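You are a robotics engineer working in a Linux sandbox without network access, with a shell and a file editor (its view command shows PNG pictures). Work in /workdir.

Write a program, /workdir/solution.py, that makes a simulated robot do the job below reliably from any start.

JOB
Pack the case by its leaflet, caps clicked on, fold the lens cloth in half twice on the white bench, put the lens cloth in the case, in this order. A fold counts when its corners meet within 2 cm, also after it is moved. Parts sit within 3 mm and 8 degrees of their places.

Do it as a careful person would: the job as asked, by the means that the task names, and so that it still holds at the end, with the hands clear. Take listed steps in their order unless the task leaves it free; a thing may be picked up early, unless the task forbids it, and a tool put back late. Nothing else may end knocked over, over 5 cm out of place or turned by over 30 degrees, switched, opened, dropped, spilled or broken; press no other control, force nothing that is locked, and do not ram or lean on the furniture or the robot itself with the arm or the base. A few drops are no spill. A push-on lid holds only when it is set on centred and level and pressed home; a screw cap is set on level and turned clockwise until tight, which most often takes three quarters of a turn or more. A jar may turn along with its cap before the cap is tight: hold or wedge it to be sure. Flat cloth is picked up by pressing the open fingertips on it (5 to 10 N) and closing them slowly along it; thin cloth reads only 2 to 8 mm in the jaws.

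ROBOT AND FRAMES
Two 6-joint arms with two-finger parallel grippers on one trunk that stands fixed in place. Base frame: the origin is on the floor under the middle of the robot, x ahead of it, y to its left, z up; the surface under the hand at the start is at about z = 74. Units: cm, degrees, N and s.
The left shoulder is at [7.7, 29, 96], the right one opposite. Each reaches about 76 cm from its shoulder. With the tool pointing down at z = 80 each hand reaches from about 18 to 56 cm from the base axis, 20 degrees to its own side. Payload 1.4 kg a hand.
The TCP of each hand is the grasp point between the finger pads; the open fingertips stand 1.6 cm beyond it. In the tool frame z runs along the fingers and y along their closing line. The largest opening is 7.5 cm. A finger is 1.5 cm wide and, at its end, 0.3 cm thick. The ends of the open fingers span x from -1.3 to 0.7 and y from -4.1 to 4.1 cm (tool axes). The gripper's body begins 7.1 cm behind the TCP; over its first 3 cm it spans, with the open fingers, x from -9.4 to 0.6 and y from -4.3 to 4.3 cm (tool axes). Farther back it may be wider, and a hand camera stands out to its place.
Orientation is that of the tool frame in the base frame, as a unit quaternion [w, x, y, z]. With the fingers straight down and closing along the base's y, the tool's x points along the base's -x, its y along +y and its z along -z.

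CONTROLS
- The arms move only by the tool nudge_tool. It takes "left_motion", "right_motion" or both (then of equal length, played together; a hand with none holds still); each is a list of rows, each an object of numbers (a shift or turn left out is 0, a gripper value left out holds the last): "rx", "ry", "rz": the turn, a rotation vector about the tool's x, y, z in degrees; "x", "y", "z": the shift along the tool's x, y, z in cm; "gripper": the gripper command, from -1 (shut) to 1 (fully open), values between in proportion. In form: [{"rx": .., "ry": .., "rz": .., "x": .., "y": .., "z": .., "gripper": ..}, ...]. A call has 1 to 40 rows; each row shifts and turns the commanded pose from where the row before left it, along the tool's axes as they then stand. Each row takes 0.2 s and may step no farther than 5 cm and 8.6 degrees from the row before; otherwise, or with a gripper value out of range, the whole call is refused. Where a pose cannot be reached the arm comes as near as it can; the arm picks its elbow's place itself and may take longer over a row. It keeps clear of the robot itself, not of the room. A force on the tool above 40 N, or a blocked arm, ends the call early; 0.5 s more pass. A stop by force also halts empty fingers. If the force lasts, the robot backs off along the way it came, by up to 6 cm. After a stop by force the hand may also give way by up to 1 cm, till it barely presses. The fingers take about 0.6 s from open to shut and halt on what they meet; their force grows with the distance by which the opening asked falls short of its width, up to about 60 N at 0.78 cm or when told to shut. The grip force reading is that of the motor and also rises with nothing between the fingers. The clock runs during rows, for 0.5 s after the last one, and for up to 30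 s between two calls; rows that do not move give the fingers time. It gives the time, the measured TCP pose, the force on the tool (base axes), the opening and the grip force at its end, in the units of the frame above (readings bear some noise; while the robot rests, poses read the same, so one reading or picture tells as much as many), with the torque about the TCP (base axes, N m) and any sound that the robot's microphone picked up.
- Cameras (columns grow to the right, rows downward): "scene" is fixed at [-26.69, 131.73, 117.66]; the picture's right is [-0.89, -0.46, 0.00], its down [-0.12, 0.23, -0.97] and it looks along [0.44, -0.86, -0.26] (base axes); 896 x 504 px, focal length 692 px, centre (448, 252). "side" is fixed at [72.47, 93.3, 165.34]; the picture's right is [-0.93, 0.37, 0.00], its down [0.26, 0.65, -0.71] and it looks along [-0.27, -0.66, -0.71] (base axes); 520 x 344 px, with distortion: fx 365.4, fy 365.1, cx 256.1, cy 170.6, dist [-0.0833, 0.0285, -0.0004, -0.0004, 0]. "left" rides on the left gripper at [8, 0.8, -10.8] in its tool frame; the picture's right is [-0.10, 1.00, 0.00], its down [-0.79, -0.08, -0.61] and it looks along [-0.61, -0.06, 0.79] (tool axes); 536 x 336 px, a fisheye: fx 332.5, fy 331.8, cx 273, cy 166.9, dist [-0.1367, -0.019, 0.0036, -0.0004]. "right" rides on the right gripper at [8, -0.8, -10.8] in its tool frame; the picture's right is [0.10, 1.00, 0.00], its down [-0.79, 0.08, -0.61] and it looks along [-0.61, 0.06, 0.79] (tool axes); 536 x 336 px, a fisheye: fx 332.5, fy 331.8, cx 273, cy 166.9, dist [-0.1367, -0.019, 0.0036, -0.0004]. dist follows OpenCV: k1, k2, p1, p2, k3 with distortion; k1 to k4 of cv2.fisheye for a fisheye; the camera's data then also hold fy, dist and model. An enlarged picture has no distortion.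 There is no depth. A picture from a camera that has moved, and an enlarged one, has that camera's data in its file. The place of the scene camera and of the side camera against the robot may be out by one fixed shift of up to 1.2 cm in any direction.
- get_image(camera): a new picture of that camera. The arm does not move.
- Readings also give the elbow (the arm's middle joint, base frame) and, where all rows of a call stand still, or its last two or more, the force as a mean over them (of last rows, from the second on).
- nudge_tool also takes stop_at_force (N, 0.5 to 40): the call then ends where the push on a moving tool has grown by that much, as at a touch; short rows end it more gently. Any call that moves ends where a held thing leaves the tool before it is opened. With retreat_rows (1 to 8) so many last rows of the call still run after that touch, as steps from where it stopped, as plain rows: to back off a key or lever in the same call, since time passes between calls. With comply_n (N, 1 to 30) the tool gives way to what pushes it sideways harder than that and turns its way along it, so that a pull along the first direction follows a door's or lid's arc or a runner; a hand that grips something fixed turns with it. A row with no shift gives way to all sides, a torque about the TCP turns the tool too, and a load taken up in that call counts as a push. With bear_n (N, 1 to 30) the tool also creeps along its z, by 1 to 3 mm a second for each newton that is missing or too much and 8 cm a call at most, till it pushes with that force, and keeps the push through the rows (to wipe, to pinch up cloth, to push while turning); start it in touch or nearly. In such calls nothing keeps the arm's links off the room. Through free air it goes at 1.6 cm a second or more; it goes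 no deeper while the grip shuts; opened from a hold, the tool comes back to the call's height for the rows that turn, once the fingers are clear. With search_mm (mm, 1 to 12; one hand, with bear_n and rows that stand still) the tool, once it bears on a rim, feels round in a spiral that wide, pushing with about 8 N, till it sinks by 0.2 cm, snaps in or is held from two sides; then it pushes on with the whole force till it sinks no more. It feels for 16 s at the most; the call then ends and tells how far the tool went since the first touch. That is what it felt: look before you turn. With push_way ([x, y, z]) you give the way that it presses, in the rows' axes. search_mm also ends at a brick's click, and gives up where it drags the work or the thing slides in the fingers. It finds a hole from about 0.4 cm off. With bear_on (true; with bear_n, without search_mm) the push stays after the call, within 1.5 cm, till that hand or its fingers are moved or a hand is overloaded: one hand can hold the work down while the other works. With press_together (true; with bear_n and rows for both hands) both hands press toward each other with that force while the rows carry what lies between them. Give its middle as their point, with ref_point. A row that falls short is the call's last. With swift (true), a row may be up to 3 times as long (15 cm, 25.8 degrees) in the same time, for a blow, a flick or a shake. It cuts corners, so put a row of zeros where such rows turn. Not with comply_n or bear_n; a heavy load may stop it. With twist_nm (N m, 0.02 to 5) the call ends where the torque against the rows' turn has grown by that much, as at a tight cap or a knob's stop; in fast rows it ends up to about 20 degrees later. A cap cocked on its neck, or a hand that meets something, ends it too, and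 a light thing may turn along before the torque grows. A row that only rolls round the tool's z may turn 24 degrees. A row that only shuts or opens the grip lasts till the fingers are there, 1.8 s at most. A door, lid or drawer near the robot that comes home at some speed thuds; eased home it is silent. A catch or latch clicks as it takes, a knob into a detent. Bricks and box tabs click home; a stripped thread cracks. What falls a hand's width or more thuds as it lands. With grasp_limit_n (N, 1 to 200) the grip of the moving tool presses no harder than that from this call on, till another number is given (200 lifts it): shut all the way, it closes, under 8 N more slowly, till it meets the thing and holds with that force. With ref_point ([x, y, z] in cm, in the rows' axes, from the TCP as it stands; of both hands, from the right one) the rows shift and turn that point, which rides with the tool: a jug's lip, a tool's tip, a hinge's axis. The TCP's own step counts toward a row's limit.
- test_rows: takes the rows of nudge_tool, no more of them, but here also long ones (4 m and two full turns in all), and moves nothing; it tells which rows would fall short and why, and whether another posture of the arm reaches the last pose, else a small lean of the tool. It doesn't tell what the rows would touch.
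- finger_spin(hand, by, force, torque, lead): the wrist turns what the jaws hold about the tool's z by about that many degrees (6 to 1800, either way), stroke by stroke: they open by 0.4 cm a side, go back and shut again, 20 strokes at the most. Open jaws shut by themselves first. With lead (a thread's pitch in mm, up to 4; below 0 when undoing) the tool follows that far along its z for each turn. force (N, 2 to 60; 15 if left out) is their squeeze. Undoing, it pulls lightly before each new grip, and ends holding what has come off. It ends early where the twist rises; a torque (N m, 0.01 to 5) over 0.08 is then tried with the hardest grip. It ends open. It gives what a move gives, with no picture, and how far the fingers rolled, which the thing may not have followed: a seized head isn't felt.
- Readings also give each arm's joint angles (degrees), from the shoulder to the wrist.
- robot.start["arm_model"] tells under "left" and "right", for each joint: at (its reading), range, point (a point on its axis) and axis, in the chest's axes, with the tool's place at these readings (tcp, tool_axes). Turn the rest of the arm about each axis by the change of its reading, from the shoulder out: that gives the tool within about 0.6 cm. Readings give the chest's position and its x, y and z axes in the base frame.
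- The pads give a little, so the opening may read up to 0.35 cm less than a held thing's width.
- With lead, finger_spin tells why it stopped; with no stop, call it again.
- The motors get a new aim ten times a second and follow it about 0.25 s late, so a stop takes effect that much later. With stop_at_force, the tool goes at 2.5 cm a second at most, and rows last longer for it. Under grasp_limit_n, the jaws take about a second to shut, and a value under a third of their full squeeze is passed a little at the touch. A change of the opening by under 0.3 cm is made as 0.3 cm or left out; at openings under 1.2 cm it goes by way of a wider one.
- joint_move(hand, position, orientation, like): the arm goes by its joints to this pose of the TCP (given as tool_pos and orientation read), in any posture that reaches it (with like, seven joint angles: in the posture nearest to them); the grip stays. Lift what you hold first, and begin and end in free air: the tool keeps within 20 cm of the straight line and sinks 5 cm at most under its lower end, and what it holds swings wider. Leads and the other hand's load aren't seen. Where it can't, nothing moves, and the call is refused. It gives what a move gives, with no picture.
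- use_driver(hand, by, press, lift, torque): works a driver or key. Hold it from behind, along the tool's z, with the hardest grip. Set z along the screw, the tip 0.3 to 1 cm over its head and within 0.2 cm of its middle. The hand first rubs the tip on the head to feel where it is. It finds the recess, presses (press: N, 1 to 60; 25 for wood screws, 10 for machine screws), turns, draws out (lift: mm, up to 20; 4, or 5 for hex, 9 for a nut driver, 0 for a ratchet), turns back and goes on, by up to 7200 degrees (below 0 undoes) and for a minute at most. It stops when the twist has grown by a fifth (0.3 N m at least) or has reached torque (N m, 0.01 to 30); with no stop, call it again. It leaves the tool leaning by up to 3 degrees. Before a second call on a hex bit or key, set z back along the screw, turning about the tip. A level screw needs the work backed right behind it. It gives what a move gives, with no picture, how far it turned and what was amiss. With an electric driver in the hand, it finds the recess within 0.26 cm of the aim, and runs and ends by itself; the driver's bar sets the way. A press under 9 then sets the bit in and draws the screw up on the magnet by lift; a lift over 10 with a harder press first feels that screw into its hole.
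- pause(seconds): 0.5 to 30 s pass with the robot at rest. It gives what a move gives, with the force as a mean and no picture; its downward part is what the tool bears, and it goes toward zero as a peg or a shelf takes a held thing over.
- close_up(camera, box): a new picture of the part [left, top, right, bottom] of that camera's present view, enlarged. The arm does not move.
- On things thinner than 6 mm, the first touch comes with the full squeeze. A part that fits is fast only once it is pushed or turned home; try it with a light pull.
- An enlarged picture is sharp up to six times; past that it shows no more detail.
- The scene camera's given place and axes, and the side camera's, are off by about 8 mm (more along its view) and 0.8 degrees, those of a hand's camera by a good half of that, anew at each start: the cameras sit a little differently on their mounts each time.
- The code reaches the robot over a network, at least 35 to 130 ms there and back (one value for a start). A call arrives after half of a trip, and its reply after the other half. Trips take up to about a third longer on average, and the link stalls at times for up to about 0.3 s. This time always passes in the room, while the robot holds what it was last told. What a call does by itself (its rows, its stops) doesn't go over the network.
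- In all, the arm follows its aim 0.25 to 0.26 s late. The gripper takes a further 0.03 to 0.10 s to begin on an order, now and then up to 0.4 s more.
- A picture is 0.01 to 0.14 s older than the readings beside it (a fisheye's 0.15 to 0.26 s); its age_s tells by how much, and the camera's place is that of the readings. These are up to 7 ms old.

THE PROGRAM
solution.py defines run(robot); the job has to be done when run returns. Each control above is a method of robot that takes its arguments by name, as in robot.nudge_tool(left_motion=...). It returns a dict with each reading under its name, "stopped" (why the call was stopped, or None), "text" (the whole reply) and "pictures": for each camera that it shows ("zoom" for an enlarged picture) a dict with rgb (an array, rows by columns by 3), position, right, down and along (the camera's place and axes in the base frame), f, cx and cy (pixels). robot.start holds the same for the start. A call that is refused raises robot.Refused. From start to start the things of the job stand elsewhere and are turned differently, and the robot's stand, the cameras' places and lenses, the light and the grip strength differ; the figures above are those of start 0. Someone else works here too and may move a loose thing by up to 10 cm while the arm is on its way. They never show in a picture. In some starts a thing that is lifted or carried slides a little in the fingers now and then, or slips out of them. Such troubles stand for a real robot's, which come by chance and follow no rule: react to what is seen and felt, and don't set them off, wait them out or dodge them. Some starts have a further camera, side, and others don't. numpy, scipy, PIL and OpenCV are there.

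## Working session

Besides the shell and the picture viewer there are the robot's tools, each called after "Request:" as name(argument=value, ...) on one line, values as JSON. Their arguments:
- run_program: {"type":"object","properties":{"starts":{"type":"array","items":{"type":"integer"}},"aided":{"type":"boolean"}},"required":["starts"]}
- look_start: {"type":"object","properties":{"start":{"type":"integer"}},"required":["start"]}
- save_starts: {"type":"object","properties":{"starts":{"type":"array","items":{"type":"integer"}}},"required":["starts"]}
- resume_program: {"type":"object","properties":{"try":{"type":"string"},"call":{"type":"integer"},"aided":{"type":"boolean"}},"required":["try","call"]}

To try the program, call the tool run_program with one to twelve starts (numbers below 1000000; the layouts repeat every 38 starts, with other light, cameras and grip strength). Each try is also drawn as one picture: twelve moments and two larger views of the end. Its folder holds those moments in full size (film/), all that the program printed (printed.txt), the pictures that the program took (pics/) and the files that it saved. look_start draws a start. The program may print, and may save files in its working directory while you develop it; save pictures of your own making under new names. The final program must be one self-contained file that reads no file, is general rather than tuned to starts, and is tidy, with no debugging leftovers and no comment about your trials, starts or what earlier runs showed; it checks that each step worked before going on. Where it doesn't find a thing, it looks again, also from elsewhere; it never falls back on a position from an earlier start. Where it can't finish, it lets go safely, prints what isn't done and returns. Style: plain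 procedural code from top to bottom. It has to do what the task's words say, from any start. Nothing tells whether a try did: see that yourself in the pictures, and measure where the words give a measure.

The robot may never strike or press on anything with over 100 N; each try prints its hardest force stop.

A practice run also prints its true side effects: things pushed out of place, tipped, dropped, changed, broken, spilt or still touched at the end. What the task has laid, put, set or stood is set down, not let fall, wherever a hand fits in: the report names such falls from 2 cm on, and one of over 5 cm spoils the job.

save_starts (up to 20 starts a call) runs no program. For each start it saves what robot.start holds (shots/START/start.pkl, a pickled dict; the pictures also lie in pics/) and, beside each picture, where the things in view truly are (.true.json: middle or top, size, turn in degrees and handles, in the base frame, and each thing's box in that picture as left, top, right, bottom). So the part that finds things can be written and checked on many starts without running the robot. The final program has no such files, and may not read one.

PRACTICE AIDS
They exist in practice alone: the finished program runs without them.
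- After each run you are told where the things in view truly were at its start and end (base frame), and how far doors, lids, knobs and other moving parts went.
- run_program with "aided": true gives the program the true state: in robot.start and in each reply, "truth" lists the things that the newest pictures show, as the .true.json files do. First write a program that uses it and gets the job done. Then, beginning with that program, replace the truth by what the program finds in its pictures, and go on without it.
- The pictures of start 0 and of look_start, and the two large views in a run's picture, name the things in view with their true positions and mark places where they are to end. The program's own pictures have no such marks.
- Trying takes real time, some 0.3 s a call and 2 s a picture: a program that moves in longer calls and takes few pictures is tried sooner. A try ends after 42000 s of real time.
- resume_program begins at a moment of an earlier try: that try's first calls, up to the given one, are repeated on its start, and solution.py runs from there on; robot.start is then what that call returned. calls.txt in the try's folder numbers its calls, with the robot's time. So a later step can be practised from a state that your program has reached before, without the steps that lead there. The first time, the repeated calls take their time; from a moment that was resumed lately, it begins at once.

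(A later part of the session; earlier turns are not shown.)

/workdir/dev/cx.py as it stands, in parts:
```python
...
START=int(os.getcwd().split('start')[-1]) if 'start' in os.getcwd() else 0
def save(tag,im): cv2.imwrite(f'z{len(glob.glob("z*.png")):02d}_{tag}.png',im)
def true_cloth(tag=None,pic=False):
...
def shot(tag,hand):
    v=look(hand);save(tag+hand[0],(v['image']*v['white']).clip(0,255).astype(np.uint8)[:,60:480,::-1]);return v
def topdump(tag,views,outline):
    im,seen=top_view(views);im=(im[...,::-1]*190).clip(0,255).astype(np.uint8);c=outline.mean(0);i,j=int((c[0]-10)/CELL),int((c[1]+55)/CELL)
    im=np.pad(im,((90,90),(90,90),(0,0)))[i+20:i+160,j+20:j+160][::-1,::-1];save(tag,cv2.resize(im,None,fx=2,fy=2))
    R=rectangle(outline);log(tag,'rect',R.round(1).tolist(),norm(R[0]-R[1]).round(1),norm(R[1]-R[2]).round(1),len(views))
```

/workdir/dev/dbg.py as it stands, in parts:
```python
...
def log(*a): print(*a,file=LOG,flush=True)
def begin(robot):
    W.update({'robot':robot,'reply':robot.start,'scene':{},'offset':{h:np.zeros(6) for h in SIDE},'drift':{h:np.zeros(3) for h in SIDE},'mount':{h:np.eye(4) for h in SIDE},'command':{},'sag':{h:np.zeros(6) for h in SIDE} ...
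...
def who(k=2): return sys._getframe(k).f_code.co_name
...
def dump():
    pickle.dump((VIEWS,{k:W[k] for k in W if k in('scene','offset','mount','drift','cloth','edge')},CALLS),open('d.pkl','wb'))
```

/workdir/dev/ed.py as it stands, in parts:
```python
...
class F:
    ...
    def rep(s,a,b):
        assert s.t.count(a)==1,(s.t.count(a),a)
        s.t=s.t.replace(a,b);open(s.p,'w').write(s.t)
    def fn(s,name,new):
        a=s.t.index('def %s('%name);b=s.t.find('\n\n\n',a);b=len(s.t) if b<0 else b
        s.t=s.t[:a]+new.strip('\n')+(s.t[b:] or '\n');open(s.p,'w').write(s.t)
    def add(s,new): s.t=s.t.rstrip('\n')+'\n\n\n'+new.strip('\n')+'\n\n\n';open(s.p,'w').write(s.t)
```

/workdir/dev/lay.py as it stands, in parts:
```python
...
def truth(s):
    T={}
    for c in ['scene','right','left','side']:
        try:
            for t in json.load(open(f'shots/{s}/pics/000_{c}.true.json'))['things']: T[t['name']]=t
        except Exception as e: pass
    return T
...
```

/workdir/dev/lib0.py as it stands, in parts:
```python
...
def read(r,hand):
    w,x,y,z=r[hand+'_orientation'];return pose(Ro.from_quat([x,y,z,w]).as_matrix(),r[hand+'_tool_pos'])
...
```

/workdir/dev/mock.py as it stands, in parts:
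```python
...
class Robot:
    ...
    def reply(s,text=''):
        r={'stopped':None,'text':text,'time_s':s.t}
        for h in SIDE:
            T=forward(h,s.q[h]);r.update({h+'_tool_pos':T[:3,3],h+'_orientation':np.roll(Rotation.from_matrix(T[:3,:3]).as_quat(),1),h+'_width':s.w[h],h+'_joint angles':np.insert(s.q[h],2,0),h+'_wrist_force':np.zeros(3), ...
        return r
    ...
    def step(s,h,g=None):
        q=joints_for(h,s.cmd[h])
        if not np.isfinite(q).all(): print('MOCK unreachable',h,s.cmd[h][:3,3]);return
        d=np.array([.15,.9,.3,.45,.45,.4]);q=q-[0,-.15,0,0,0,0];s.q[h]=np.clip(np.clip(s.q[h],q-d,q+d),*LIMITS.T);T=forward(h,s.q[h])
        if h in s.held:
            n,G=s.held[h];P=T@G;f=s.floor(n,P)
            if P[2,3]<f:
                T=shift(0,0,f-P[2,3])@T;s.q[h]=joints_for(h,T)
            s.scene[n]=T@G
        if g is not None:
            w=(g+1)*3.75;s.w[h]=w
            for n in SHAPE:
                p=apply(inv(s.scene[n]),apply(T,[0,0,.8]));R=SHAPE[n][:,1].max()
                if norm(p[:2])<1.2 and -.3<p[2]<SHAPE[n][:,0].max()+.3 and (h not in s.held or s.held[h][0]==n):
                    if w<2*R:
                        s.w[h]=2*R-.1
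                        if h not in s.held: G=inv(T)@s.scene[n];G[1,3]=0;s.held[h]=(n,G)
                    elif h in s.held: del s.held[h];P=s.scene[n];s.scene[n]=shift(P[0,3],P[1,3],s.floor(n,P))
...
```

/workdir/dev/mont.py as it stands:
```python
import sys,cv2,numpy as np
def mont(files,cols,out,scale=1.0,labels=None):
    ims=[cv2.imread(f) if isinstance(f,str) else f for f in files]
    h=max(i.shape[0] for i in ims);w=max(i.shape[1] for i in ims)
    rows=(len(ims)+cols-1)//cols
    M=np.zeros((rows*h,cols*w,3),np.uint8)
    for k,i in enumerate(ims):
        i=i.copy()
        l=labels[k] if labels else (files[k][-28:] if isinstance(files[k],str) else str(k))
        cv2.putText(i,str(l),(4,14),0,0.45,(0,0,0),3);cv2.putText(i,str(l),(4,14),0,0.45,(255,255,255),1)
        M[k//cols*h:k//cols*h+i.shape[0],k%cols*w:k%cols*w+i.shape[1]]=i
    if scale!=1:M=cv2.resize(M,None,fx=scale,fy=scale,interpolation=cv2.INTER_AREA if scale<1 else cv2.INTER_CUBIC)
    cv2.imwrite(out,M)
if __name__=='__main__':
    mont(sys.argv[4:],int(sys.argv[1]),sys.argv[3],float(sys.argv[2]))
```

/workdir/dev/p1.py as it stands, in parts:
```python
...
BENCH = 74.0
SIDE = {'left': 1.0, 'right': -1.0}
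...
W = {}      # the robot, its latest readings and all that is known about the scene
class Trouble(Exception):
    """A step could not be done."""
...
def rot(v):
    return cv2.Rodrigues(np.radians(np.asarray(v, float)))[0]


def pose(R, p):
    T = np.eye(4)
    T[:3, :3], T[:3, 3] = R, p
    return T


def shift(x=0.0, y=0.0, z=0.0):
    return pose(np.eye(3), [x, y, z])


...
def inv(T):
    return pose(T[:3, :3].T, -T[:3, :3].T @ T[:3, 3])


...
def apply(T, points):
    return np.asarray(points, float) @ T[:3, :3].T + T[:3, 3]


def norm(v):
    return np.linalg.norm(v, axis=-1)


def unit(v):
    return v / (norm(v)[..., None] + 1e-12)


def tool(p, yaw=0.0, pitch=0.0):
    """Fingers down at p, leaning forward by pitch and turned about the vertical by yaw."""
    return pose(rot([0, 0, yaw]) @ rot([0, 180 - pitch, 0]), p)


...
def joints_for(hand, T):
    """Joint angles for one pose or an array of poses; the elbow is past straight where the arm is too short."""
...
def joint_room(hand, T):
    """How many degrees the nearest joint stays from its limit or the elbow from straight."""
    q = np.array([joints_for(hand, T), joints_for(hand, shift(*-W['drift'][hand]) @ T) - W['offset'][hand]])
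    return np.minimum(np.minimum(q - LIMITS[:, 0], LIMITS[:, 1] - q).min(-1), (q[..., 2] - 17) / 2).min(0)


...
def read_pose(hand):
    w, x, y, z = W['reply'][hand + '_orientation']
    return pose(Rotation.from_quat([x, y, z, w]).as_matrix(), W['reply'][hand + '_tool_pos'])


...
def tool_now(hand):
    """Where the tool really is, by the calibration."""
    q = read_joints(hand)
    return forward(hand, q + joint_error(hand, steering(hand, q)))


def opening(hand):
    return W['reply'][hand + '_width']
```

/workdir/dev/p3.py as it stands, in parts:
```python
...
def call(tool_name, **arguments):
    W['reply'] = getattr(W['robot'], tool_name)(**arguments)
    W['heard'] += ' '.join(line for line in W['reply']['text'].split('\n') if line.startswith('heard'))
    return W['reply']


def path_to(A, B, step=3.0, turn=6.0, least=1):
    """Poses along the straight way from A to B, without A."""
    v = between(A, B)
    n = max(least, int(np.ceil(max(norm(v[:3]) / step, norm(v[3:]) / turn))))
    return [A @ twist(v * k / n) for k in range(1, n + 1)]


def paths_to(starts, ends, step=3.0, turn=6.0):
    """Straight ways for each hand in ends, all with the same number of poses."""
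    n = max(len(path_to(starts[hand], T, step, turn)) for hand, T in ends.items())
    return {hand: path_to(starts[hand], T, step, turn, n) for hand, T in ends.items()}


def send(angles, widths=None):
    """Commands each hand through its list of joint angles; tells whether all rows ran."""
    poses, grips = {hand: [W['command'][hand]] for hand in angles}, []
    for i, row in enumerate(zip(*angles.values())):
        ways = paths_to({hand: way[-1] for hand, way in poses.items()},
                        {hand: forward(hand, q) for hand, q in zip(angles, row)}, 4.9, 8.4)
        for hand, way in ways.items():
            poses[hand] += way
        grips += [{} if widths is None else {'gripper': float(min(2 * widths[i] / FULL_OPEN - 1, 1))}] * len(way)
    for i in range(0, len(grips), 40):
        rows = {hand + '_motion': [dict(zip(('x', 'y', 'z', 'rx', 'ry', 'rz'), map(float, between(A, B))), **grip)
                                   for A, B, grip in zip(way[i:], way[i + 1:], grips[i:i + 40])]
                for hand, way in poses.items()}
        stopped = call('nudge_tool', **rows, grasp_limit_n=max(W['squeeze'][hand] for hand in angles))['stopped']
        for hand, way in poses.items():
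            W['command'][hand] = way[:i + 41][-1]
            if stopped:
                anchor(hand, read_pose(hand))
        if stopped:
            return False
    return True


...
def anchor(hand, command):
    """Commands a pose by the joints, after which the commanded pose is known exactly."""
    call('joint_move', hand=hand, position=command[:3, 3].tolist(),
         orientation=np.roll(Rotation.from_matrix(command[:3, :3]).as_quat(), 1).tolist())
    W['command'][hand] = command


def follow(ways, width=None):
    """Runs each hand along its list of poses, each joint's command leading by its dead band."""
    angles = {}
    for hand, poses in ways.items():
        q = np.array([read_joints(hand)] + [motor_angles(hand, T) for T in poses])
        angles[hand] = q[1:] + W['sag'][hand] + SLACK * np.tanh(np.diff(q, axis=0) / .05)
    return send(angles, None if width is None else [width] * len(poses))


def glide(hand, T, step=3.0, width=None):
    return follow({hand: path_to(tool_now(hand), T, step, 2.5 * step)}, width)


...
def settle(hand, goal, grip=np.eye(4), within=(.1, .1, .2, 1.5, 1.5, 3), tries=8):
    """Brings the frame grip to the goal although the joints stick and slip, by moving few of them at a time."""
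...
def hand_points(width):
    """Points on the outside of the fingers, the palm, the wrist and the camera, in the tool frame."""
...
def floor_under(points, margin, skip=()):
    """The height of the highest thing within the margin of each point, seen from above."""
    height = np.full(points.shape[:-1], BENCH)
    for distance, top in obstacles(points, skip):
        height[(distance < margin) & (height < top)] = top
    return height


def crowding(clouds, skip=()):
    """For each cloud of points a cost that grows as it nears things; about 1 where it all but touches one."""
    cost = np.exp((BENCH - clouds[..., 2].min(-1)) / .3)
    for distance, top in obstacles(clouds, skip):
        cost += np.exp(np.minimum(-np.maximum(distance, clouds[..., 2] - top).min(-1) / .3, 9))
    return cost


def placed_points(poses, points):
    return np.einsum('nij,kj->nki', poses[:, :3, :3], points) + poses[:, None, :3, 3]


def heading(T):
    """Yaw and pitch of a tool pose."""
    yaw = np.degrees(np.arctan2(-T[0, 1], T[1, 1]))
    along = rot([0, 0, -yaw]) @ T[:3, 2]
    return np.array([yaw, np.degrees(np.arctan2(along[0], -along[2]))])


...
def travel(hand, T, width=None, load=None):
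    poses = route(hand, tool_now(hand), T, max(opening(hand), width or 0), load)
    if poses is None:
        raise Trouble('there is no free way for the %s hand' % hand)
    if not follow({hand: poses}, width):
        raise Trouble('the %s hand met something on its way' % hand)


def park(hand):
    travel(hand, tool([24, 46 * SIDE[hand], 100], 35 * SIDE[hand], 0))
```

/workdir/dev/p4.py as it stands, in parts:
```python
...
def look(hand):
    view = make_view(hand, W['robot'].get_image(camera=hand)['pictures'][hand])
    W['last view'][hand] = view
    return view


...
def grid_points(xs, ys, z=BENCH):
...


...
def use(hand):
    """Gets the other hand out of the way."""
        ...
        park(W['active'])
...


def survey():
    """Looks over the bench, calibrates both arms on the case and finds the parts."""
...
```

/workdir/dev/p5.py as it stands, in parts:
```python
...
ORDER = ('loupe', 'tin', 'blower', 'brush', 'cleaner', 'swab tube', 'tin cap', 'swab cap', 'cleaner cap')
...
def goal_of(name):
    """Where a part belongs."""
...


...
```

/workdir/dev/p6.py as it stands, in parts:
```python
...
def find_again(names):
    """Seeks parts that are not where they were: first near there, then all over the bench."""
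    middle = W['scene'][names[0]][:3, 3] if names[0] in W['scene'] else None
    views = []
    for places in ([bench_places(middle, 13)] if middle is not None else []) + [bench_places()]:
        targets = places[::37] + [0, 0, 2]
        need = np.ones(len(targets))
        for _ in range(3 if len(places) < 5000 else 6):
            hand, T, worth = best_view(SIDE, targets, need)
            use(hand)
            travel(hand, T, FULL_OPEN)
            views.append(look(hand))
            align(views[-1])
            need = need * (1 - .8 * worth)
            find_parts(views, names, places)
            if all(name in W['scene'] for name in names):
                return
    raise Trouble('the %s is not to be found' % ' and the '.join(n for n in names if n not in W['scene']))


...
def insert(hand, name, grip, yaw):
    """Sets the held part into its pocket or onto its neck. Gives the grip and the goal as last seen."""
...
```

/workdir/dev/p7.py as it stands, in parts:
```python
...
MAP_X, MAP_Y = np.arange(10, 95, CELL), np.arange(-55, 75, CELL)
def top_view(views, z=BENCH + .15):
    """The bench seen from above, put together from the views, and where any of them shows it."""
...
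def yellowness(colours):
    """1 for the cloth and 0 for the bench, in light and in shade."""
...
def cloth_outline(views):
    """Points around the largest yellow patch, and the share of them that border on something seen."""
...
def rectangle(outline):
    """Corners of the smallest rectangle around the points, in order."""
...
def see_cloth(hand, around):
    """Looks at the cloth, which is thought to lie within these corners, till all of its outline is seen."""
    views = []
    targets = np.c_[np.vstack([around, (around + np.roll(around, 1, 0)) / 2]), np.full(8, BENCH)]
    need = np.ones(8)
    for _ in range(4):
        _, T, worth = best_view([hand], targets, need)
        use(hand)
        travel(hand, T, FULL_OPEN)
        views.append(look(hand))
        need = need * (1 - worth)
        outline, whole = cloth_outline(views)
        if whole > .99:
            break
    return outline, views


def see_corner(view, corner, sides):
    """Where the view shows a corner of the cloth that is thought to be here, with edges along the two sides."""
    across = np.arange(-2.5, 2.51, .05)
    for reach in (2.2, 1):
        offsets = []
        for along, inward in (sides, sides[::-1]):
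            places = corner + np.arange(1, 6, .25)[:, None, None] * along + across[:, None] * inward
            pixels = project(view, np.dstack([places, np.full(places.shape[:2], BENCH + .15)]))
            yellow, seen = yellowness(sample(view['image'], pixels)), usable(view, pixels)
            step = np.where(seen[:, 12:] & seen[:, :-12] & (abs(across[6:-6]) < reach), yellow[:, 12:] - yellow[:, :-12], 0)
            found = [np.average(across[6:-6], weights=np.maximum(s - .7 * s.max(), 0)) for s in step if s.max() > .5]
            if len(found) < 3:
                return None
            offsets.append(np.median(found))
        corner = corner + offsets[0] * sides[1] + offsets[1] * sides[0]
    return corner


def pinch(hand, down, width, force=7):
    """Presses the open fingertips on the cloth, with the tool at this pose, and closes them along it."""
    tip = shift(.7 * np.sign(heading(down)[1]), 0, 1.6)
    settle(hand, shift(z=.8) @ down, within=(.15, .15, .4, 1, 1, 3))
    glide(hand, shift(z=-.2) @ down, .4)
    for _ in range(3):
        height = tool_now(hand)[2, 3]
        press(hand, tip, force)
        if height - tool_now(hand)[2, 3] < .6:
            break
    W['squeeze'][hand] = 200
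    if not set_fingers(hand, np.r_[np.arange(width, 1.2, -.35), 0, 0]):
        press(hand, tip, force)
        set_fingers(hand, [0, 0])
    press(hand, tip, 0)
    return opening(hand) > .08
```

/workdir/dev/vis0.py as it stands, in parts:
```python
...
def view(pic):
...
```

View /workdir/v/a.png

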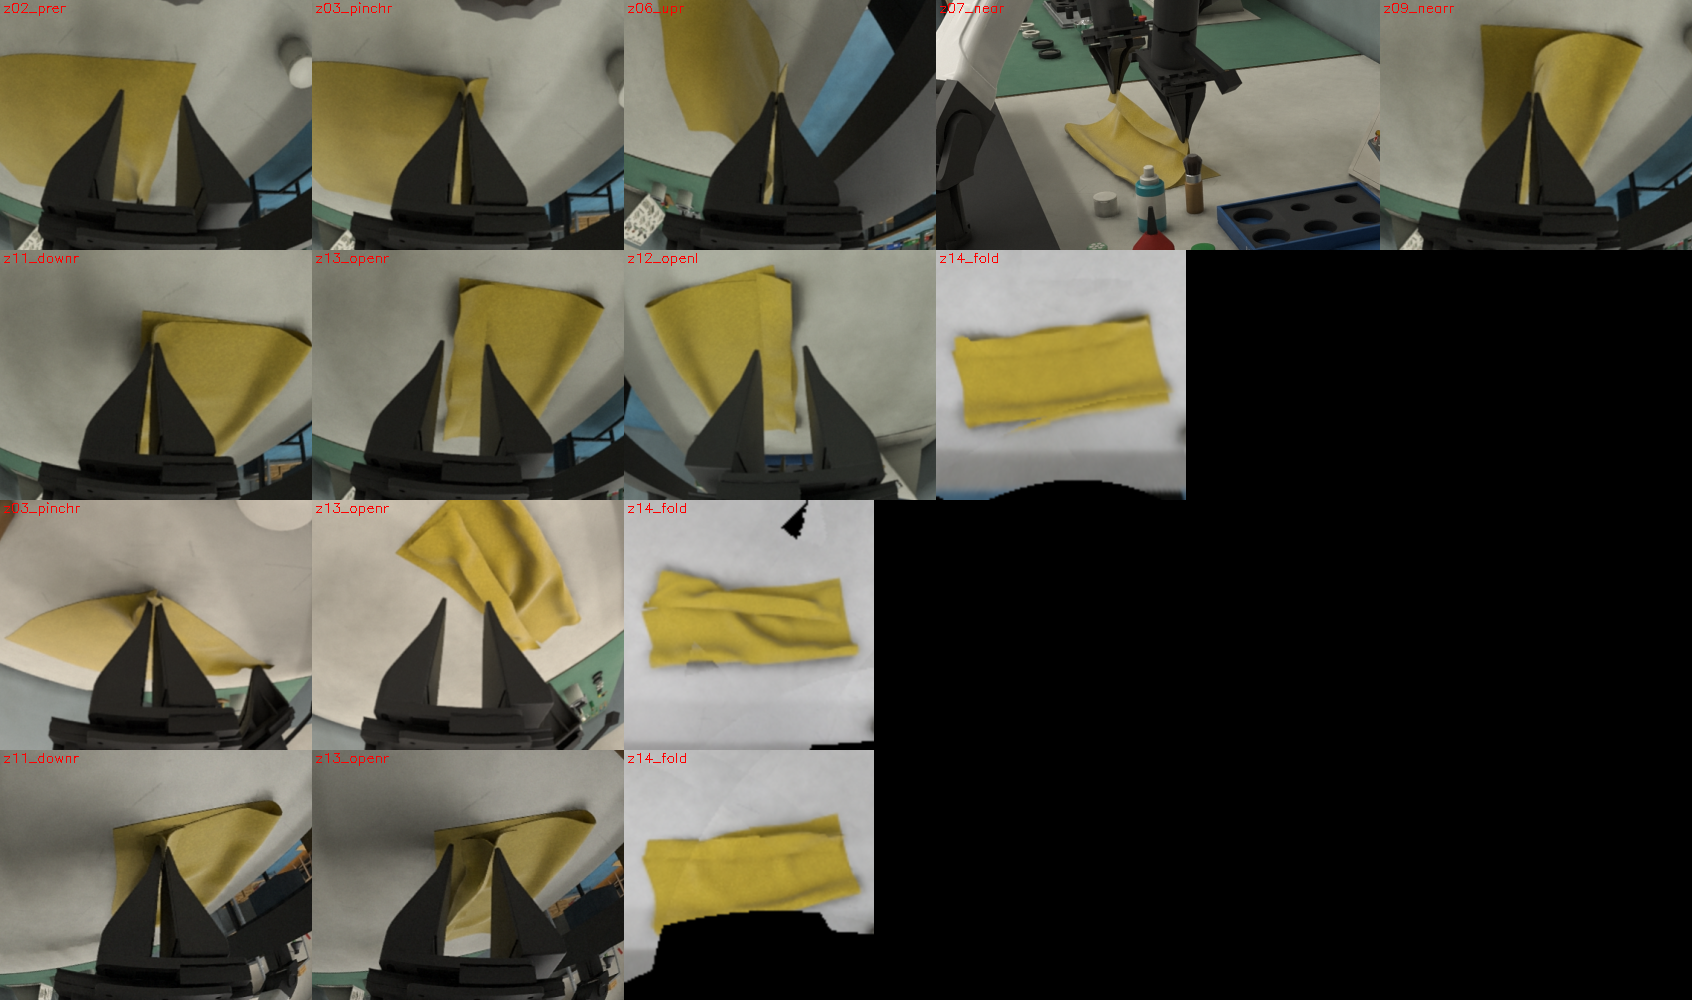

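```bash
cd /workdir/dev; cat t34.py | head -20; cat > p8.py <<'E'
# ---------------------------------------------------------------- folding

TIP = shift(.7, 0, 1.6)     # the corner of the fingertips that meets the bench
PINCH, FLAP, INSET = 3.0, .6, 1.0   # opening, cloth left beyond the outer finger, and distance from the side edge
LEANS = np.array([(turn, pitch, roll) for turn in range(-36, 37, 12) for pitch in range(-15, 46, 10)
                  for roll in range(-45, 46, 15)], float)


def direction(angle):
    return np.stack([np.cos(np.radians(angle)), np.sin(np.radians(angle))], -1)


def bearing(v):
    return np.degrees(np.arctan2(v[1], v[0]))


def leaning(hand, points, line, leans):
    """Tool poses with the fingertips at the points, facing the other hand along the line, but for the leans."""
    turn, pitch, roll = np.reshape(leans, (-1, 3)).T
    R = Rotation.from_euler('ZXY', np.c_[line + 180 * (hand == 'left') + turn, roll, 180 - pitch], degrees=True).as_matrix()
    poses = np.tile(np.eye(4), np.shape(points)[:-1] + (len(R), 1, 1))
    poses[..., :3, :3], poses[..., :3, 3] = R, np.asarray(points)[..., None, :] - R @ TIP[:3, 3]
    return poses


def best_leans(hand, points, line, span, level=False):
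    """For each point the cost of the easiest lean at which the hand keeps clear and to its own side, and that lean."""
    hull = hand_points(PINCH)[::2] - TIP[:3, 3]
    hull = hull[hull[:, 2] < -1]
    leans = LEANS[(LEANS[:, 2] == 0) & (LEANS[:, 1] > 0)] if level else LEANS
    cloud = hull @ leaning(hand, np.zeros(3), line, leans)[:, :3, :3].transpose(0, 2, 1)
    apart = (cloud[..., :2] @ direction(line) * -SIDE[hand]).max(1) < span / 2 - .6
    leans, cloud = leans[apart], cloud[apart]
    room = joint_room(hand, leaning(hand, points, line, leans))
    cost = np.where(room > 0, 3 * np.exp(-abs(room) / 3), np.inf) + (((leans - (0, 15, 0)) / (25, 50, 35)) ** 2).sum(1)
    best = np.argsort(cost, 1)[:, :12]
    cost, cloud = np.take_along_axis(cost, best, 1), points[:, None, None] + cloud[best]
    cost = cost + 10 * (floor_under(cloud, 1.5) > np.maximum(cloud[..., 2] - 1, BENCH)).any(-1)
    return cost.min(1), leans[best[np.arange(len(points)), cost.argmin(1)]]


def held_points(middles, line, span, ahead, height):
    """Where the fingertips are when the held edge lies along the line, this far ahead of the middles."""
    middles = np.reshape(middles, (-1, 2)) + ahead * direction(line - 90)
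    return {hand: np.c_[middles + s * span / 2 * direction(line), np.full(len(middles), BENCH + height)]
            for hand, s in SIDE.items()}


def hold_cost(middles, line, span, ahead, height, level=False):
    return sum(best_leans(hand, points, line, span, level)[0]
               for hand, points in held_points(middles, line, span, ahead, height).items())


def plan_fold(length, width, again):
    """Where the open edge is to lie, and the line along it. With again, a second fold must be able to follow."""
    options, span, hang = [], width - 2 * INSET, length - PINCH - FLAP
    for line in range(30, 81, 10) if again else range(80, 141, 15):
        middles = grid_points(np.arange(W['front'], 62, 2), np.arange(-24, 32, 3))[:, :2]
        ground = (grid_points(np.linspace(-1.5, length / 2 + 2.5, 9), np.linspace(-.5, .5, 15) * (width + 3))
                  @ rot([0, 0, line - 90]).T)[:, :2] + middles[:, None]
        middles = middles[((floor_under(np.dstack([ground, ground[..., 0]]), 1) == BENCH) & (ground[..., 0] > W['front'])).all(1)]
        middles = middles[norm(middles - (38, 0)).argsort()[:40]]
        cost = hold_cost(middles, line, span, 2, .5) + hold_cost(middles, line, span, length / 2 + 3, hang - length / 2)
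        cost += hold_cost(middles, line, span, -2, hang + 1) / 2
        if again:
            ends = middles - width / 2 * direction(line) + length / 4 * direction(line - 90)
            cost += 2 * hold_cost(ends, line + 90, length / 2 - 2 * INSET, 2, 0, True)
        options.append((cost.min(), middles[cost.argmin()], line))
    return min(options, key=lambda option: option[0])
E
cat > t35.py <<'E'
import sys,os,time;os.chdir('/workdir');sys.path.insert(0,'dev')
from lay import truth
exec(''.join(open(f'dev/p{i}.py').read() for i in range(1,9)))
np.set_printoptions(precision=1,suppress=True,linewidth=200)
W.update({'offset':{h:np.zeros(6) for h in SIDE},'drift':{h:np.zeros(3) for h in SIDE}})
done={}
for s in range(38):
    t=truth(s);c=t['blue case']['centre'];W['scene']={'case':shift(c[0],c[1],74)}
    for n in ORDER: W['scene'][n]=goal_of(n)
    W['front']=c[0]-28
    near=min(v['centre'][0]-v['size'][0]/2 for k,v in t.items() if 'size' in v and v['size'][0]<6 and 'centre' in v)-W['front']
    R=np.array(t['lens cloth']['corners'])[:,:2];e=R[np.argsort(R[:,0])[:2]];e=e[np.argsort(e[:,1])];line=bearing(e[1]-e[0])
    P=[best_leans(h,p,line,26.2,True) for h,p in held_points(e.mean(0),line,26.2,2.1,0).items()]
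    key=(round(c[0]),round(c[1],1));out=''
    if key not in done:
        t0=time.time();a=plan_fold(28.2,28.2,True);b=plan_fold(28.2,14.1,False);done[key]=1;out=f'{key} fold1 {a[0]:.1f} {a[1]} {a[2]} fold2 {b[0]:.1f} {b[1]} {b[2]} {time.time()-t0:.0f}s'
    print(s,f'{near:.0f}',*[f'{p[0][0]:.1f} {p[1][0][:2].astype(int)}' for p in P],out)
E
python3 t35.py
```

```text
import sys;sys.path.insert(0,'dev')
exec(open('dev/off.py').read());exec(open('dev/p5.py').read()+open('dev/p6.py').read())
from lay import truth
for s in map(int,sys.argv[1:]) if sys.argv[1:] else range(38):
    reset();W['active']=None;W['scene']=scene_of(truth(s).values());out='';t0=time.time()
    for name in ORDER:
        for _ in range(3):
            goal=goal_of(name)
            try: hand,hold,y0,y1,end=plan_move(name,goal)
            except Trouble as e: out+=f' [{name} NOPLAN]';break
            W['active']=hand;over=(height_of(CAP[name][0])-CAP[name][1] if name in CAP else 1.35) if end is goal else 0
            A=shift(z=1.2)@upright(W['scene'][name],y0)@hold;B=shift(z=over+1.2)@upright(end,y1)@hold
            P=route(hand,A,B,2*HOLD[name][0],(name,inv(hold)))
            out+=f' {hand[0]}{heading(hold)[1]:.0f}'+('' if end is goal else '*')+(f'!{W["dbg"][0]:.1f},{W["dbg"][1]:.1f}' if max(W['dbg'][:2])>.9 else '')+(':NOWAY' if P is None else f':{max(T[2,3] for T in P)-hold[2,3]-74:.0f}/{len(P)}')
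            W['scene'][name]=end
            if end is goal: break
    print(s,out,round(time.time()-t0),flush=True)
0 2 0.0 [ 0 15] 1.1 [-24  35] (58, -14.5) fold1 6.8 [46. 21.] 30 fold2 0.9 [34. 15.] 80 2s
1 -1 0.0 [ 0 15] 12.5 [-36  45] (58, -9.5) fold1 9.6 [44. 27.] 40 fold2 1.0 [34. 15.] 95 1s
2 0 0.0 [ 0 15] 0.0 [ 0 15] (48, -14.5) fold1 5.9 [34. 30.] 50 fold2 0.8 [26. 12.] 95 2s
3 1 0.0 [ 0 15] 0.1 [ 0 25] (53, -14.5) fold1 5.2 [41. 21.] 30 fold2 0.8 [29. 12.] 95 2s
4 2 0.1 [0 5] 0.0 [ 0 15] (53, -19.5) fold1 3.1 [39. 24.] 50 fold2 0.8 [29.  6.] 95 3s
5 2 0.0 [0 5] 0.0 [ 0 25] 
6 2 0.0 [ 0 15] 0.1 [ 0 25] (63, -14.5) fold1 9.1 [51. 21.] 30 fold2 1.2 [39. 12.] 95 2s
7 1 0.0 [ 0 15] 0.0 [ 0 15] (58, -29.5) fold1 2.9 [40. 18.] 60 fold2 0.8 [34. -3.] 95 3s
8 1 0.0 [ 0 15] 1.3 [-24  45] 
9 6 0.0 [ 0 15] 0.0 [ 0 15] (58, -19.5) fold1 6.5 [44. 21.] 40 fold2 0.8 [34.  9.] 80 3s
10 2 0.0 [ 0 15] 0.8 [-12  45] (63, -9.5) fold1 10.8 [49. 27.] 40 fold2 1.5 [39. 15.] 95 1s
11 2 0.1 [0 5] 0.0 [ 0 15] (53, -24.5) fold1 2.4 [39. 21.] 50 fold2 0.8 [29.  0.] 95 3s
12 1 0.0 [ 0 15] 0.1 [ 0 25] 
13 -1 0.3 [12  5] 0.4 [ 0 45] 
14 2 0.3 [12 15] 0.2 [ 0 35] 
15 -2 0.0 [ 0 15] 0.2 [ 0 25] 
16 2 0.0 [ 0 15] 0.0 [ 0 15] 
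17 0 0.0 [ 0 15] 0.0 [ 0 15] 
18 2 0.0 [ 0 15] 0.1 [ 0 25] 
19 1 0.0 [ 0 15] 0.0 [ 0 15] (48, -19.5) fold1 3.4 [38. 24.] 50 fold2 0.8 [28.  6.] 95 3s
20 2 0.0 [ 0 15] 0.0 [ 0 15] 
21 -0 0.0 [ 0 15] 0.0 [ 0 15] 
22 2 0.0 [ 0 15] 0.0 [ 0 15] 
23 1 0.4 [12  5] 0.1 [ 0 25] 
24 -0 0.3 [12 15] 0.2 [ 0 35] (53, -9.5) fold1 8.9 [39. 27.] 40 fold2 0.9 [29. 15.] 95 2s
25 2 0.0 [ 0 15] 0.4 [-12  35] 
26 -0 0.0 [ 0 15] 0.0 [ 0 15] (48, -29.5) fold1 2.2 [38. 18.] 60 fold2 0.8 [26.  0.] 95 3s
27 0 0.3 [12  5] 0.2 [ 0 35] 
28 -1 10.0 [ 0 15] 0.0 [ 0 15] (48, -24.5) fold1 2.5 [38. 21.] 60 fold2 0.8 [28.  3.] 95 3s
29 2 0.3 [12  5] 0.0 [ 0 15] (48, -9.5) fold1 8.8 [38. 27.] 30 fold2 0.9 [24. 15.] 95 2s
30 -2 0.0 [ 0 15] 0.0 [ 0 15] 
31 0 0.0 [ 0 15] 0.0 [ 0 15] (63, -29.5) fold1 4.8 [47. 18.] 50 fold2 1.0 [39.  3.] 95 3s
32 -1 0.1 [0 5] 0.4 [ 0 45] 
33 1 0.0 [ 0 15] 0.0 [ 0 15] (58, -24.5) fold1 3.7 [42. 24.] 50 fold2 0.8 [34.  0.] 95 3s
34 2 0.0 [ 0 15] 0.0 [ 0 25] 
35 -0 0.0 [ 0 15] 0.0 [ 0 25] 
36 3 0.0 [ 0 15] 0.0 [ 0 15] 
37 3 0.3 [12  5] 0.0 [ 0 15] 
```

```bash
cd /workdir/dev; python3 - <<'E'
from ed import F
f=F('p3.py')
f.rep("def send(angles, widths=None):","def send(angles, widths=None, **how):")
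f.rep('''        stopped = call('nudge_tool', **rows, grasp_limit_n=max(W['squeeze'][hand] for hand in angles))['stopped']
        for hand, way in poses.items():
            W['command'][hand] = way[:i + 41][-1]
            if stopped:
                anchor(hand, read_pose(hand))
        if stopped:
            return False''','''        reply = call('nudge_tool', **rows, **how, grasp_limit_n=max(W['squeeze'][hand] for hand in angles))
        for hand, way in poses.items():
            W['command'][hand] = way[:i + 41][-1]
            if reply['stopped'] or how:
                anchor(hand, read_pose(hand))
        if reply['stopped']:
            return False''')
f.rep("def follow(ways, width=None):","def follow(ways, width=None, **how):")
f.rep("[width] * len(poses))","[width] * len(poses), **how)")
f=F('p7.py')
f.rep("across = np.arange(-2.5, 2.51, .05)\n    for reach in (2.2, 1):","across = np.arange(-4.5, 4.51, .05)\n    for reach, first in ((4, 3), (2, 1), (1, 1)):")
f.rep("np.arange(1, 6, .25)[:, None, None]","np.arange(first, first + 5, .25)[:, None, None]")
f.rep('''def pinch(hand, down, width, force=7):
    """Presses the open fingertips on the cloth, with the tool at this pose, and closes them along it."""
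    tip = shift(.7 * np.sign(heading(down)[1]), 0, 1.6)
''','''def pinch(hand, down, width, force=7):
    """Presses the open fingertips on the cloth, with the tool at this pose, and closes them along it."""
    tip = TIP
''')
f.add('''
def find_front(views):
    """How near to the robot the bench reaches, at most where the nearest part stands."""
    image, seen = top_view(views, BENCH)
    pale = (image.min(2) > .55) & (image.min(2) > .8 * image.max(2)) | (yellowness(image) > .5)
    span = abs(MAP_Y - W['scene']['case'][1, 3] - 10) < 40
    off = ((seen & ~pale)[:, span].sum(1) >= .7 * seen[:, span].sum(1))
    nearest = min(T[0, 3] for T in W['scene'].values())
    return MAP_X[off & (MAP_X < nearest)].max(initial=17) + .5
''')
f=F('p8.py')
f.rep("def best_leans(hand, points, line, span, level=False):","def best_leans(hand, points, line, span, level=False, liked=(0, 15, 0)):")
f.rep("(leans - (0, 15, 0))","(leans - liked)")
f.fn('plan_fold','''
def free_places(depth, width):
    """For some lines: middles of an edge along the line behind which this much of the bench is free."""
    for line in (70, 80, 90, 100):
        middles = grid_points(np.arange(W['front'] + 1, 50), np.arange(-24, 34, 2))[:, :2]
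        ground = middles[:, None] + (grid_points(np.linspace(-2, depth + 1, 12), np.linspace(-.5, .5, 15) * (width + 2))
                                     @ rot([0, 0, line - 90]).T)[:, :2]
        middles = middles[((floor_under(np.dstack([ground, ground[..., 0]]), 1.5) == BENCH)
                           & (ground[..., 0] > W['front'])).all(1)]
        if len(middles):
            yield middles[norm(middles - (34, 0)).argsort()[:40]], line


def best_place(depth, width, cost_of):
    """The free place with the lowest cost: the middle of its near edge and the line along it."""
    options = []
    for middles, line in free_places(depth, width):
        cost = cost_of(middles, line) + abs(line - 90) / 100
        options.append((cost.min(), middles[cost.argmin()], line))
    if not options or min(option[0] for option in options) > 10:
        raise Trouble('there is no room for the cloth within reach')
    return min(options, key=lambda option: option[0])[1:]


def near_edge(corners):
    """The edge to fold from, a short one of an oblong: its middle, line and width, and the length behind it."""
    edges = []
    for i in range(4):
        middle, inward = (corners[i] + corners[i - 1]) / 2, corners.mean(0) - (corners[i] + corners[i - 1]) / 2
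        width, length = norm(corners[i] - corners[i - 1]), 2 * norm(inward)
        if width < 1.3 * length:
            edges.append((middle, bearing(inward) + 90, width, length))
    return min(edges, key=lambda edge: abs(edge[1] - 100))


def slide(middle, line, width, length, goal, goal_line):
    """Pushes the cloth over the bench with both fingertips, till its near edge lies at the goal."""
    centre, end = middle + length / 2 * direction(line - 90), goal + length / 2 * direction(goal_line - 90)
    steps = np.linspace(0, 1, 3 + int(max(norm(end - centre), abs(goal_line - line) / 3) / 1.5))
    frames = np.array([pose(rot([0, 0, line - 90 + k * (goal_line - line)]), [*(centre + k * (end - centre)), BENCH])
                       for k in steps])
    options = []
    for x, y, _ in grid_points(np.array([-1, 0, 1]) * (length / 2 - 5), np.array([-1, 0, 1]) * (width / 2 - 5.5)):
        way = apply(frames[-1], [x, y, 0]) - apply(frames[0], [x, y, 0])
        lead = unit(way) @ (apply(frames[0], [x, y, 0]) - frames[0][:3, 3])
        for hand in SIDE:
            for yaw in range(-180, 180, 30):
                for pitch in (5, 20, 35):
                    poses = frames @ tool([x, y, 0], yaw, pitch) @ inv(TIP)
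                    room = joint_room(hand, poses).min()
                    if room > 2 and crowding(placed_points(shift(z=2) @ poses[::3], hand_points(6)[::2])).max() < .1:
                        options.append((-norm(way) - lead + pitch / 10 + 20 / room, hand, poses))
    if not options:
        raise Trouble('no hand can slide the cloth into reach')
    _, hand, poses = min(options, key=lambda option: option[0])
    use(hand)
    travel(hand, shift(z=2) @ poses[0], 6)
    settle(hand, shift(z=.6) @ poses[0], within=(.5, .5, .4, .6, .6, 5))
    follow({hand: [poses[0]] * 8 + list(poses)}, bear_n=3)
    glide(hand, shift(z=4) @ tool_now(hand), 1.5)


def take_edge(middle, line, span):
    """Pinches both corners of the edge. Gives each hand's lean."""
    leans = {}
    for hand, point in held_points(middle, line, span, FLAP + PINCH / 2, 0).items():
        sides = (-SIDE[hand] * direction(line), direction(line - 90))
        guess = point[0, :2] - INSET * sides[0] - (FLAP + PINCH / 2) * sides[1]
        leans[hand] = best_leans(hand, point, line, span, True)[1][0]
        down = leaning(hand, point[0], line, leans[hand])[0]
        travel(hand, shift(*-4 * sides[0], 6) @ down, PINCH)
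        glide(hand, shift(z=2.5) @ down)
        corner = see_corner(look(hand), guess, sides)
        if corner is None or not pinch(hand, shift(*(corner - guess)) @ down, PINCH):
            raise Trouble('the %s hand did not get its corner of the cloth' % hand)
    return leans


def fingertips(hand):
    return (tool_now(hand) @ TIP)[:3, 3]


def move_edge(points, leans, step=2.0):
    """Brings the fingertips of both hands to the points together."""
    starts, ways = {hand: fingertips(hand) for hand in SIDE}, {hand: [tool_now(hand)] for hand in SIDE}
    for k in np.linspace(0, 1, 2 + int(max(norm(points[hand][0] - starts[hand]) for hand in SIDE) / 9))[1:]:
        now = {hand: starts[hand] + k * (points[hand] - starts[hand]) for hand in SIDE}
        across = (now['left'] - now['right'])[0]
        ends = {hand: leaning(hand, point[0], bearing(across),
                              best_leans(hand, point, bearing(across), norm(across), liked=leans[hand])[1])[0]
                for hand, point in now.items()}
        for hand, way in paths_to({hand: way[-1] for hand, way in ways.items()}, ends, step, 2.5 * step).items():
            ways[hand] += way
    if not follow({hand: way[1:] for hand, way in ways.items()}) or min(map(opening, SIDE)) < .06:
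        raise Trouble('the cloth slipped from the fingers')


def fold(middle, line, width, length):
    """Lifts the cloth by an edge, lays its lower half on the bench and brings the edge back over it."""
    span, hang = width - 2 * INSET, length - PINCH - FLAP
    states = ((-7, hang + 1.5), (6, hang - 3), (length / 2 + 2, hang - length / 2), (8, 4.5))
    goal, goal_line = best_place(length / 2 + 1, width,
                                 lambda middles, line: sum(hold_cost(middles, line, span, *state) for state in states))
    leans = take_edge(middle, line, span)
    span = norm(fingertips('left') - fingertips('right')) - .5
    move_edge(held_points((fingertips('left') + fingertips('right'))[:2] / 2, line, span, 0, 3), leans, 1)
    for state in states:
        move_edge(held_points(goal, goal_line, span, *state), leans)
        note(state)
    points = {}
    for hand, point in held_points(goal, goal_line, width, 0, .7).items():
        sides = (-SIDE[hand] * direction(goal_line), direction(goal_line - 90))
        corner = see_corner(look(hand), point[0, :2], sides)
        points[hand] = point + np.r_[INSET * sides[0] + RELEASE * sides[1] + (0 if corner is None else corner - point[0, :2]), 0]
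    move_edge(points, leans, 1)
    note('down')
    send({hand: [joints_for(hand, W['command'][hand])] * 3 for hand in SIDE}, [1.5, PINCH, PINCH])
    follow({hand: path_to(tool_now(hand), shift(z=5) @ tool_now(hand), least=5) for hand in SIDE})
    note('open')
    park('right')
    W['active'] = 'left'
    return goal + np.array([[0, -1], [length / 2, -1], [length / 2, 1], [0, 1]]) * [1, width / 2] @ rot([0, 0, 90 - goal_line])[:2, :2]
''')
E
cat > x9.py <<'E'
RELEASE=3.0
def note(tag):
    c=true_cloth(str(tag) if tag in('down','open') else None,tag not in('down','open') and 15<tag[1]<23)
    if tag in('down','open'):
        log('   tips',*[fingertips(h) for h in SIDE],*[opening(h) for h in SIDE])
        for h in SIDE if tag=='open' else (): shot(tag,h)
_see_corner=see_corner
def see_corner(view,corner,sides):
    r=_see_corner(view,corner,sides);c=true_cloth();log('   corner',view['hand'],corner,r,'' if r is None or c is None else c[norm(c[:,:2]-r).argmin(),:2]-r)
    if who()=='fold': save('aim'+view['hand'][0],(view['image']*view['white']).clip(0,255).astype(np.uint8)[:,60:480,::-1])
    return r
_pinch=pinch
def pinch(hand,*a):
    r=_pinch(hand,*a);log('   pinch',hand,opening(hand),fingertips(hand));return r
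def run(robot):
    global PINCH,RELEASE
    begin(robot);var=START//38%2
    if var: PINCH=2.4;RELEASE=2.5
    try:
        views=survey();o,whole=cloth_outline(views);W['front']=find_front(views);log('front',W['front']-W['scene']['case'][0,3])
        R=rectangle(o)
        for k in range(2):
            for attempt in range(3):
                o,views=see_cloth('left',R);R=rectangle(o);topdump('look',views,o);true_cloth('look')
                middle,line,width,length=near_edge(R);width-=.6;length-=.6;cost=hold_cost(middle,line,width-2*INSET,2,0,True)[0];log('edge',middle,line,width,length,cost)
                if cost<1.2: break
                goal,gl=best_place(length,width,lambda m,l:hold_cost(m,l,width-2*INSET,2,0,True)+norm(m-middle)/60);log('slide to',goal,gl)
                slide(middle,line,width,length,goal,gl);R=(R-middle)@rot([0,0,line-gl])[:2,:2]+goal
            R=fold(middle,line,width,length)
        o,views=see_cloth('left',R);topdump('end',views,o);true_cloth('end')
    except Exception: log(traceback.format_exc());print('FAILED',traceback.format_exc()[-150:])
    dump()
E
python3 - <<'E'
s=open('mock.py').read()
s=s.replace("        if g is not None:\n            w=(g+1)*3.75;s.w[h]=w\n","        z=apply(T,[.7,0,1.6])[2]\n        if z<74.1: T=shift(0,0,74.1-z)@T;s.q[h]=joints_for(h,T)\n        if g is not None:\n            w=(g+1)*3.75;s.w[h]=max(w,.2*(z<74.5))\n")
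open('mock.py','w').write(s)
E
./mk.sh p1.py p2.py p3.py p4.py p5.py p6.py p7.py p8.py dbg.py cx.py x9.py; timeout 550 python3 mock.py 26; grep -v 'settle\|^look \[' /tmp/mock/log.txt | cut -c1-150 | head -24
```

```text
FAILED ^^^^^
  File "/workdir/solution.py", line 884, in best_view
    raise Trouble('no hand can look at the place')
Trouble: no hand can look at the place

MOCK 26 done 47 calls 129 s sim 33 s real
front -30.5308565125901
look rect [[28.2, 26.4], [33.3, -1.1], [61.2, 4.0], [56.2, 31.5]] 28.0 28.5 4
edge [30.73 12.66] 100.37584254968127 27.375069970370674 27.86343428733628 5.5748378252336674e-05
   corner left [28.27 26.12] [28.14 26.59] [-0.04 -0.09]
   pinch left 0.2 [29.2  26.19 74.04]
   corner right [33.2  -0.81] [33.63 -1.16] [-0.13  0.06]
   pinch right 0.2 [34.23 -1.13 74.  ]
   corner left [27.12 21.48] None 
   corner right [31.88 -5.48] [33.55 -1.2 ] [-0.05  0.1 ]
down [[28.1, 26.5, 74.1], [33.5, -1.1, 74.1], [61.4, 3.9, 74.1], [56.0, 31.5, 74.1]] open 1.0 top 74.2 gaps [28.3 28.1 28.3 28.1]
   tips [30.22 21.03 74.66] [36.28  0.32 74.63] 0.2 0.2
open [[28.1, 26.5, 74.1], [33.5, -1.1, 74.1], [61.4, 3.9, 74.1], [56.0, 31.5, 74.1]] open 1.0 top 74.2 gaps [28.3 28.1 28.3 28.1]
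   tips [30.19 21.04 79.61] [36.26  0.3  79.56] 3.0 3.0
Traceback (most recent call last):
  File "/workdir/solution.py", line 1556, in run
    o,views=see_cloth('left',R);R=rectangle(o);topdump('look',views,o);true_cloth('look')
            ~~~~~~~~~^^^^^^^^^^
  File "/workdir/solution.py", line 1245, in see_cloth
    _, T, worth = best_view([hand], targets, need)
                  ~~~~~~~~~^^^^^^^^^^^^^^^^^^^^^^^
  File "/workdir/solution.py", line 884, in best_view
    raise Trouble('no hand can look at the place')
Trouble: no hand can look at the place
```

```bash
cd /workdir/dev; python3 - <<'E'
from ed import F
f=F('p7.py')
f.rep("need = need * (1 - worth)","need = need * (1 - .8 * worth)")
E
./mk.sh p1.py p2.py p3.py p4.py p5.py p6.py p7.py p8.py dbg.py cx.py x9.py; cat > t36.py <<'E'
exec(open('/workdir/dev/t35.py').read().split('done={}')[0])
LOGS=[]
def use(h): LOGS.append(h)
def travel(h,T,w=None): LOGS.append((heading(T).round(),T[:2,3].round()))
def settle(*a,**k): pass
def follow(w,**k): LOGS.append(list(w.values())[0][-1][:2,3].round())
def glide(*a): pass
def tool_now(h): return np.eye(4)
for cx,cy in ((63,-9.5),(48,-9.5),(58,-19.5),(63,-29.5),(48,-29.5)):
    W['scene']={'case':shift(cx,cy,74)}
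    for n in ORDER: W['scene'][n]=goal_of(n)
    W['front']=cx-28;out=[]
    for width,length in ((28.2,28.2),(14.1,28.2)):
        span,hang=width-2,length-3.6;states = ((-7, hang + 1.5), (6, hang - 3), (length / 2 + 2, hang - length / 2), (8, 4.5))
        t0=time.time();g,l=best_place(length/2+1,width,lambda m,line: sum(hold_cost(m,line,span,*s) for s in states))
        print((cx,cy),g,l,[[best_leans(h,p,l,span)[1][0].astype(int).tolist() for h,p in held_points(g,l,span,*s).items()] for s in states[::2]],round(time.time()-t0))
        if width>20:
            c=g+7*direction(l-90);R=c+np.array([[-7,-14],[7,-14],[7,14],[-7,14]])@rot([0,0,90-l])[:2,:2];m,line,w,L=near_edge(R);cost=hold_cost(m,line,w-2,2,0,True)
            goal,gl=best_place(L,w,lambda mm,l:hold_cost(mm,l,w-2*INSET,2,0,True)+norm(mm-m)/60);LOGS.clear();t0=time.time();slide(m,line,w,L,goal,gl);print('   ',m,line,cost,'->',goal,gl,LOGS,round(time.time()-t0))
E
python3 t36.py
```

```text
(63, -9.5) [38. 24.] 90 [[[0, 5, 15], [0, 25, 0]], [[0, 5, 0], [0, 45, -15]]] 1
    [45. 10.] 180.0 [inf] -> [43. 18.] 90 ['left', (array([90., 35.]), array([46., 33.])), array([66., 16.])] 0
(63, -9.5) [38. 18.] 90 [[[0, 35, 15], [0, 35, 0]], [[0, 35, 0], [0, 45, -15]]] 1
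(48, -9.5) [32. 24.] 90 [[[0, 5, 15], [0, 25, 0]], [[0, 15, 0], [0, 25, -15]]] 1
    [39. 10.] 180.0 [inf] -> [30. 18.] 90 ['left', (array([-0.,  5.]), array([41., 33.])), array([53., 16.])] 0
(48, -9.5) [30. 16.] 100 [[[0, 35, 0], [0, 35, 0]], [[0, 35, 0], [0, 35, -15]]] 1
(58, -19.5) [33. 14.] 90 [[[0, 15, 15], [0, 25, 0]], [[0, 15, 0], [0, 25, 0]]] 1
    [40.  0.] 180.0 [inf] -> [40.  8.] 90 ['left', (array([60., 35.]), array([41., 23.])), array([63.,  7.])] 0
(58, -19.5) [33.  8.] 90 [[[0, 35, 0], [0, 35, 0]], [[0, 35, 0], [0, 35, 0]]] 1
(63, -29.5) [38.  4.] 90 [[[0, 25, 0], [0, 25, 0]], [[0, 15, 0], [0, 25, 0]]] 1
    [ 45. -10.] 180.0 [inf] -> [44. -2.] 90 ['right', (array([90., 35.]), array([46.,  4.])), array([58., -4.])] 0
(63, -29.5) [38.  0.] 90 [[[0, 35, 0], [0, 35, 0]], [[0, 35, 0], [0, 35, 0]]] 1
(48, -29.5) [27.  4.] 90 [[[0, 25, 0], [0, 15, 0]], [[0, 15, 0], [0, 15, 0]]] 1
    [ 34. -10.] 180.0 [inf] -> [30. -2.] 90 ['right', (array([90., 20.]), array([36., 13.])), array([53., -4.])] 0
(48, -29.5) [29.  0.] 90 [[[0, 35, 0], [0, 35, 0]], [[0, 35, 0], [0, 35, 0]]] 1
```

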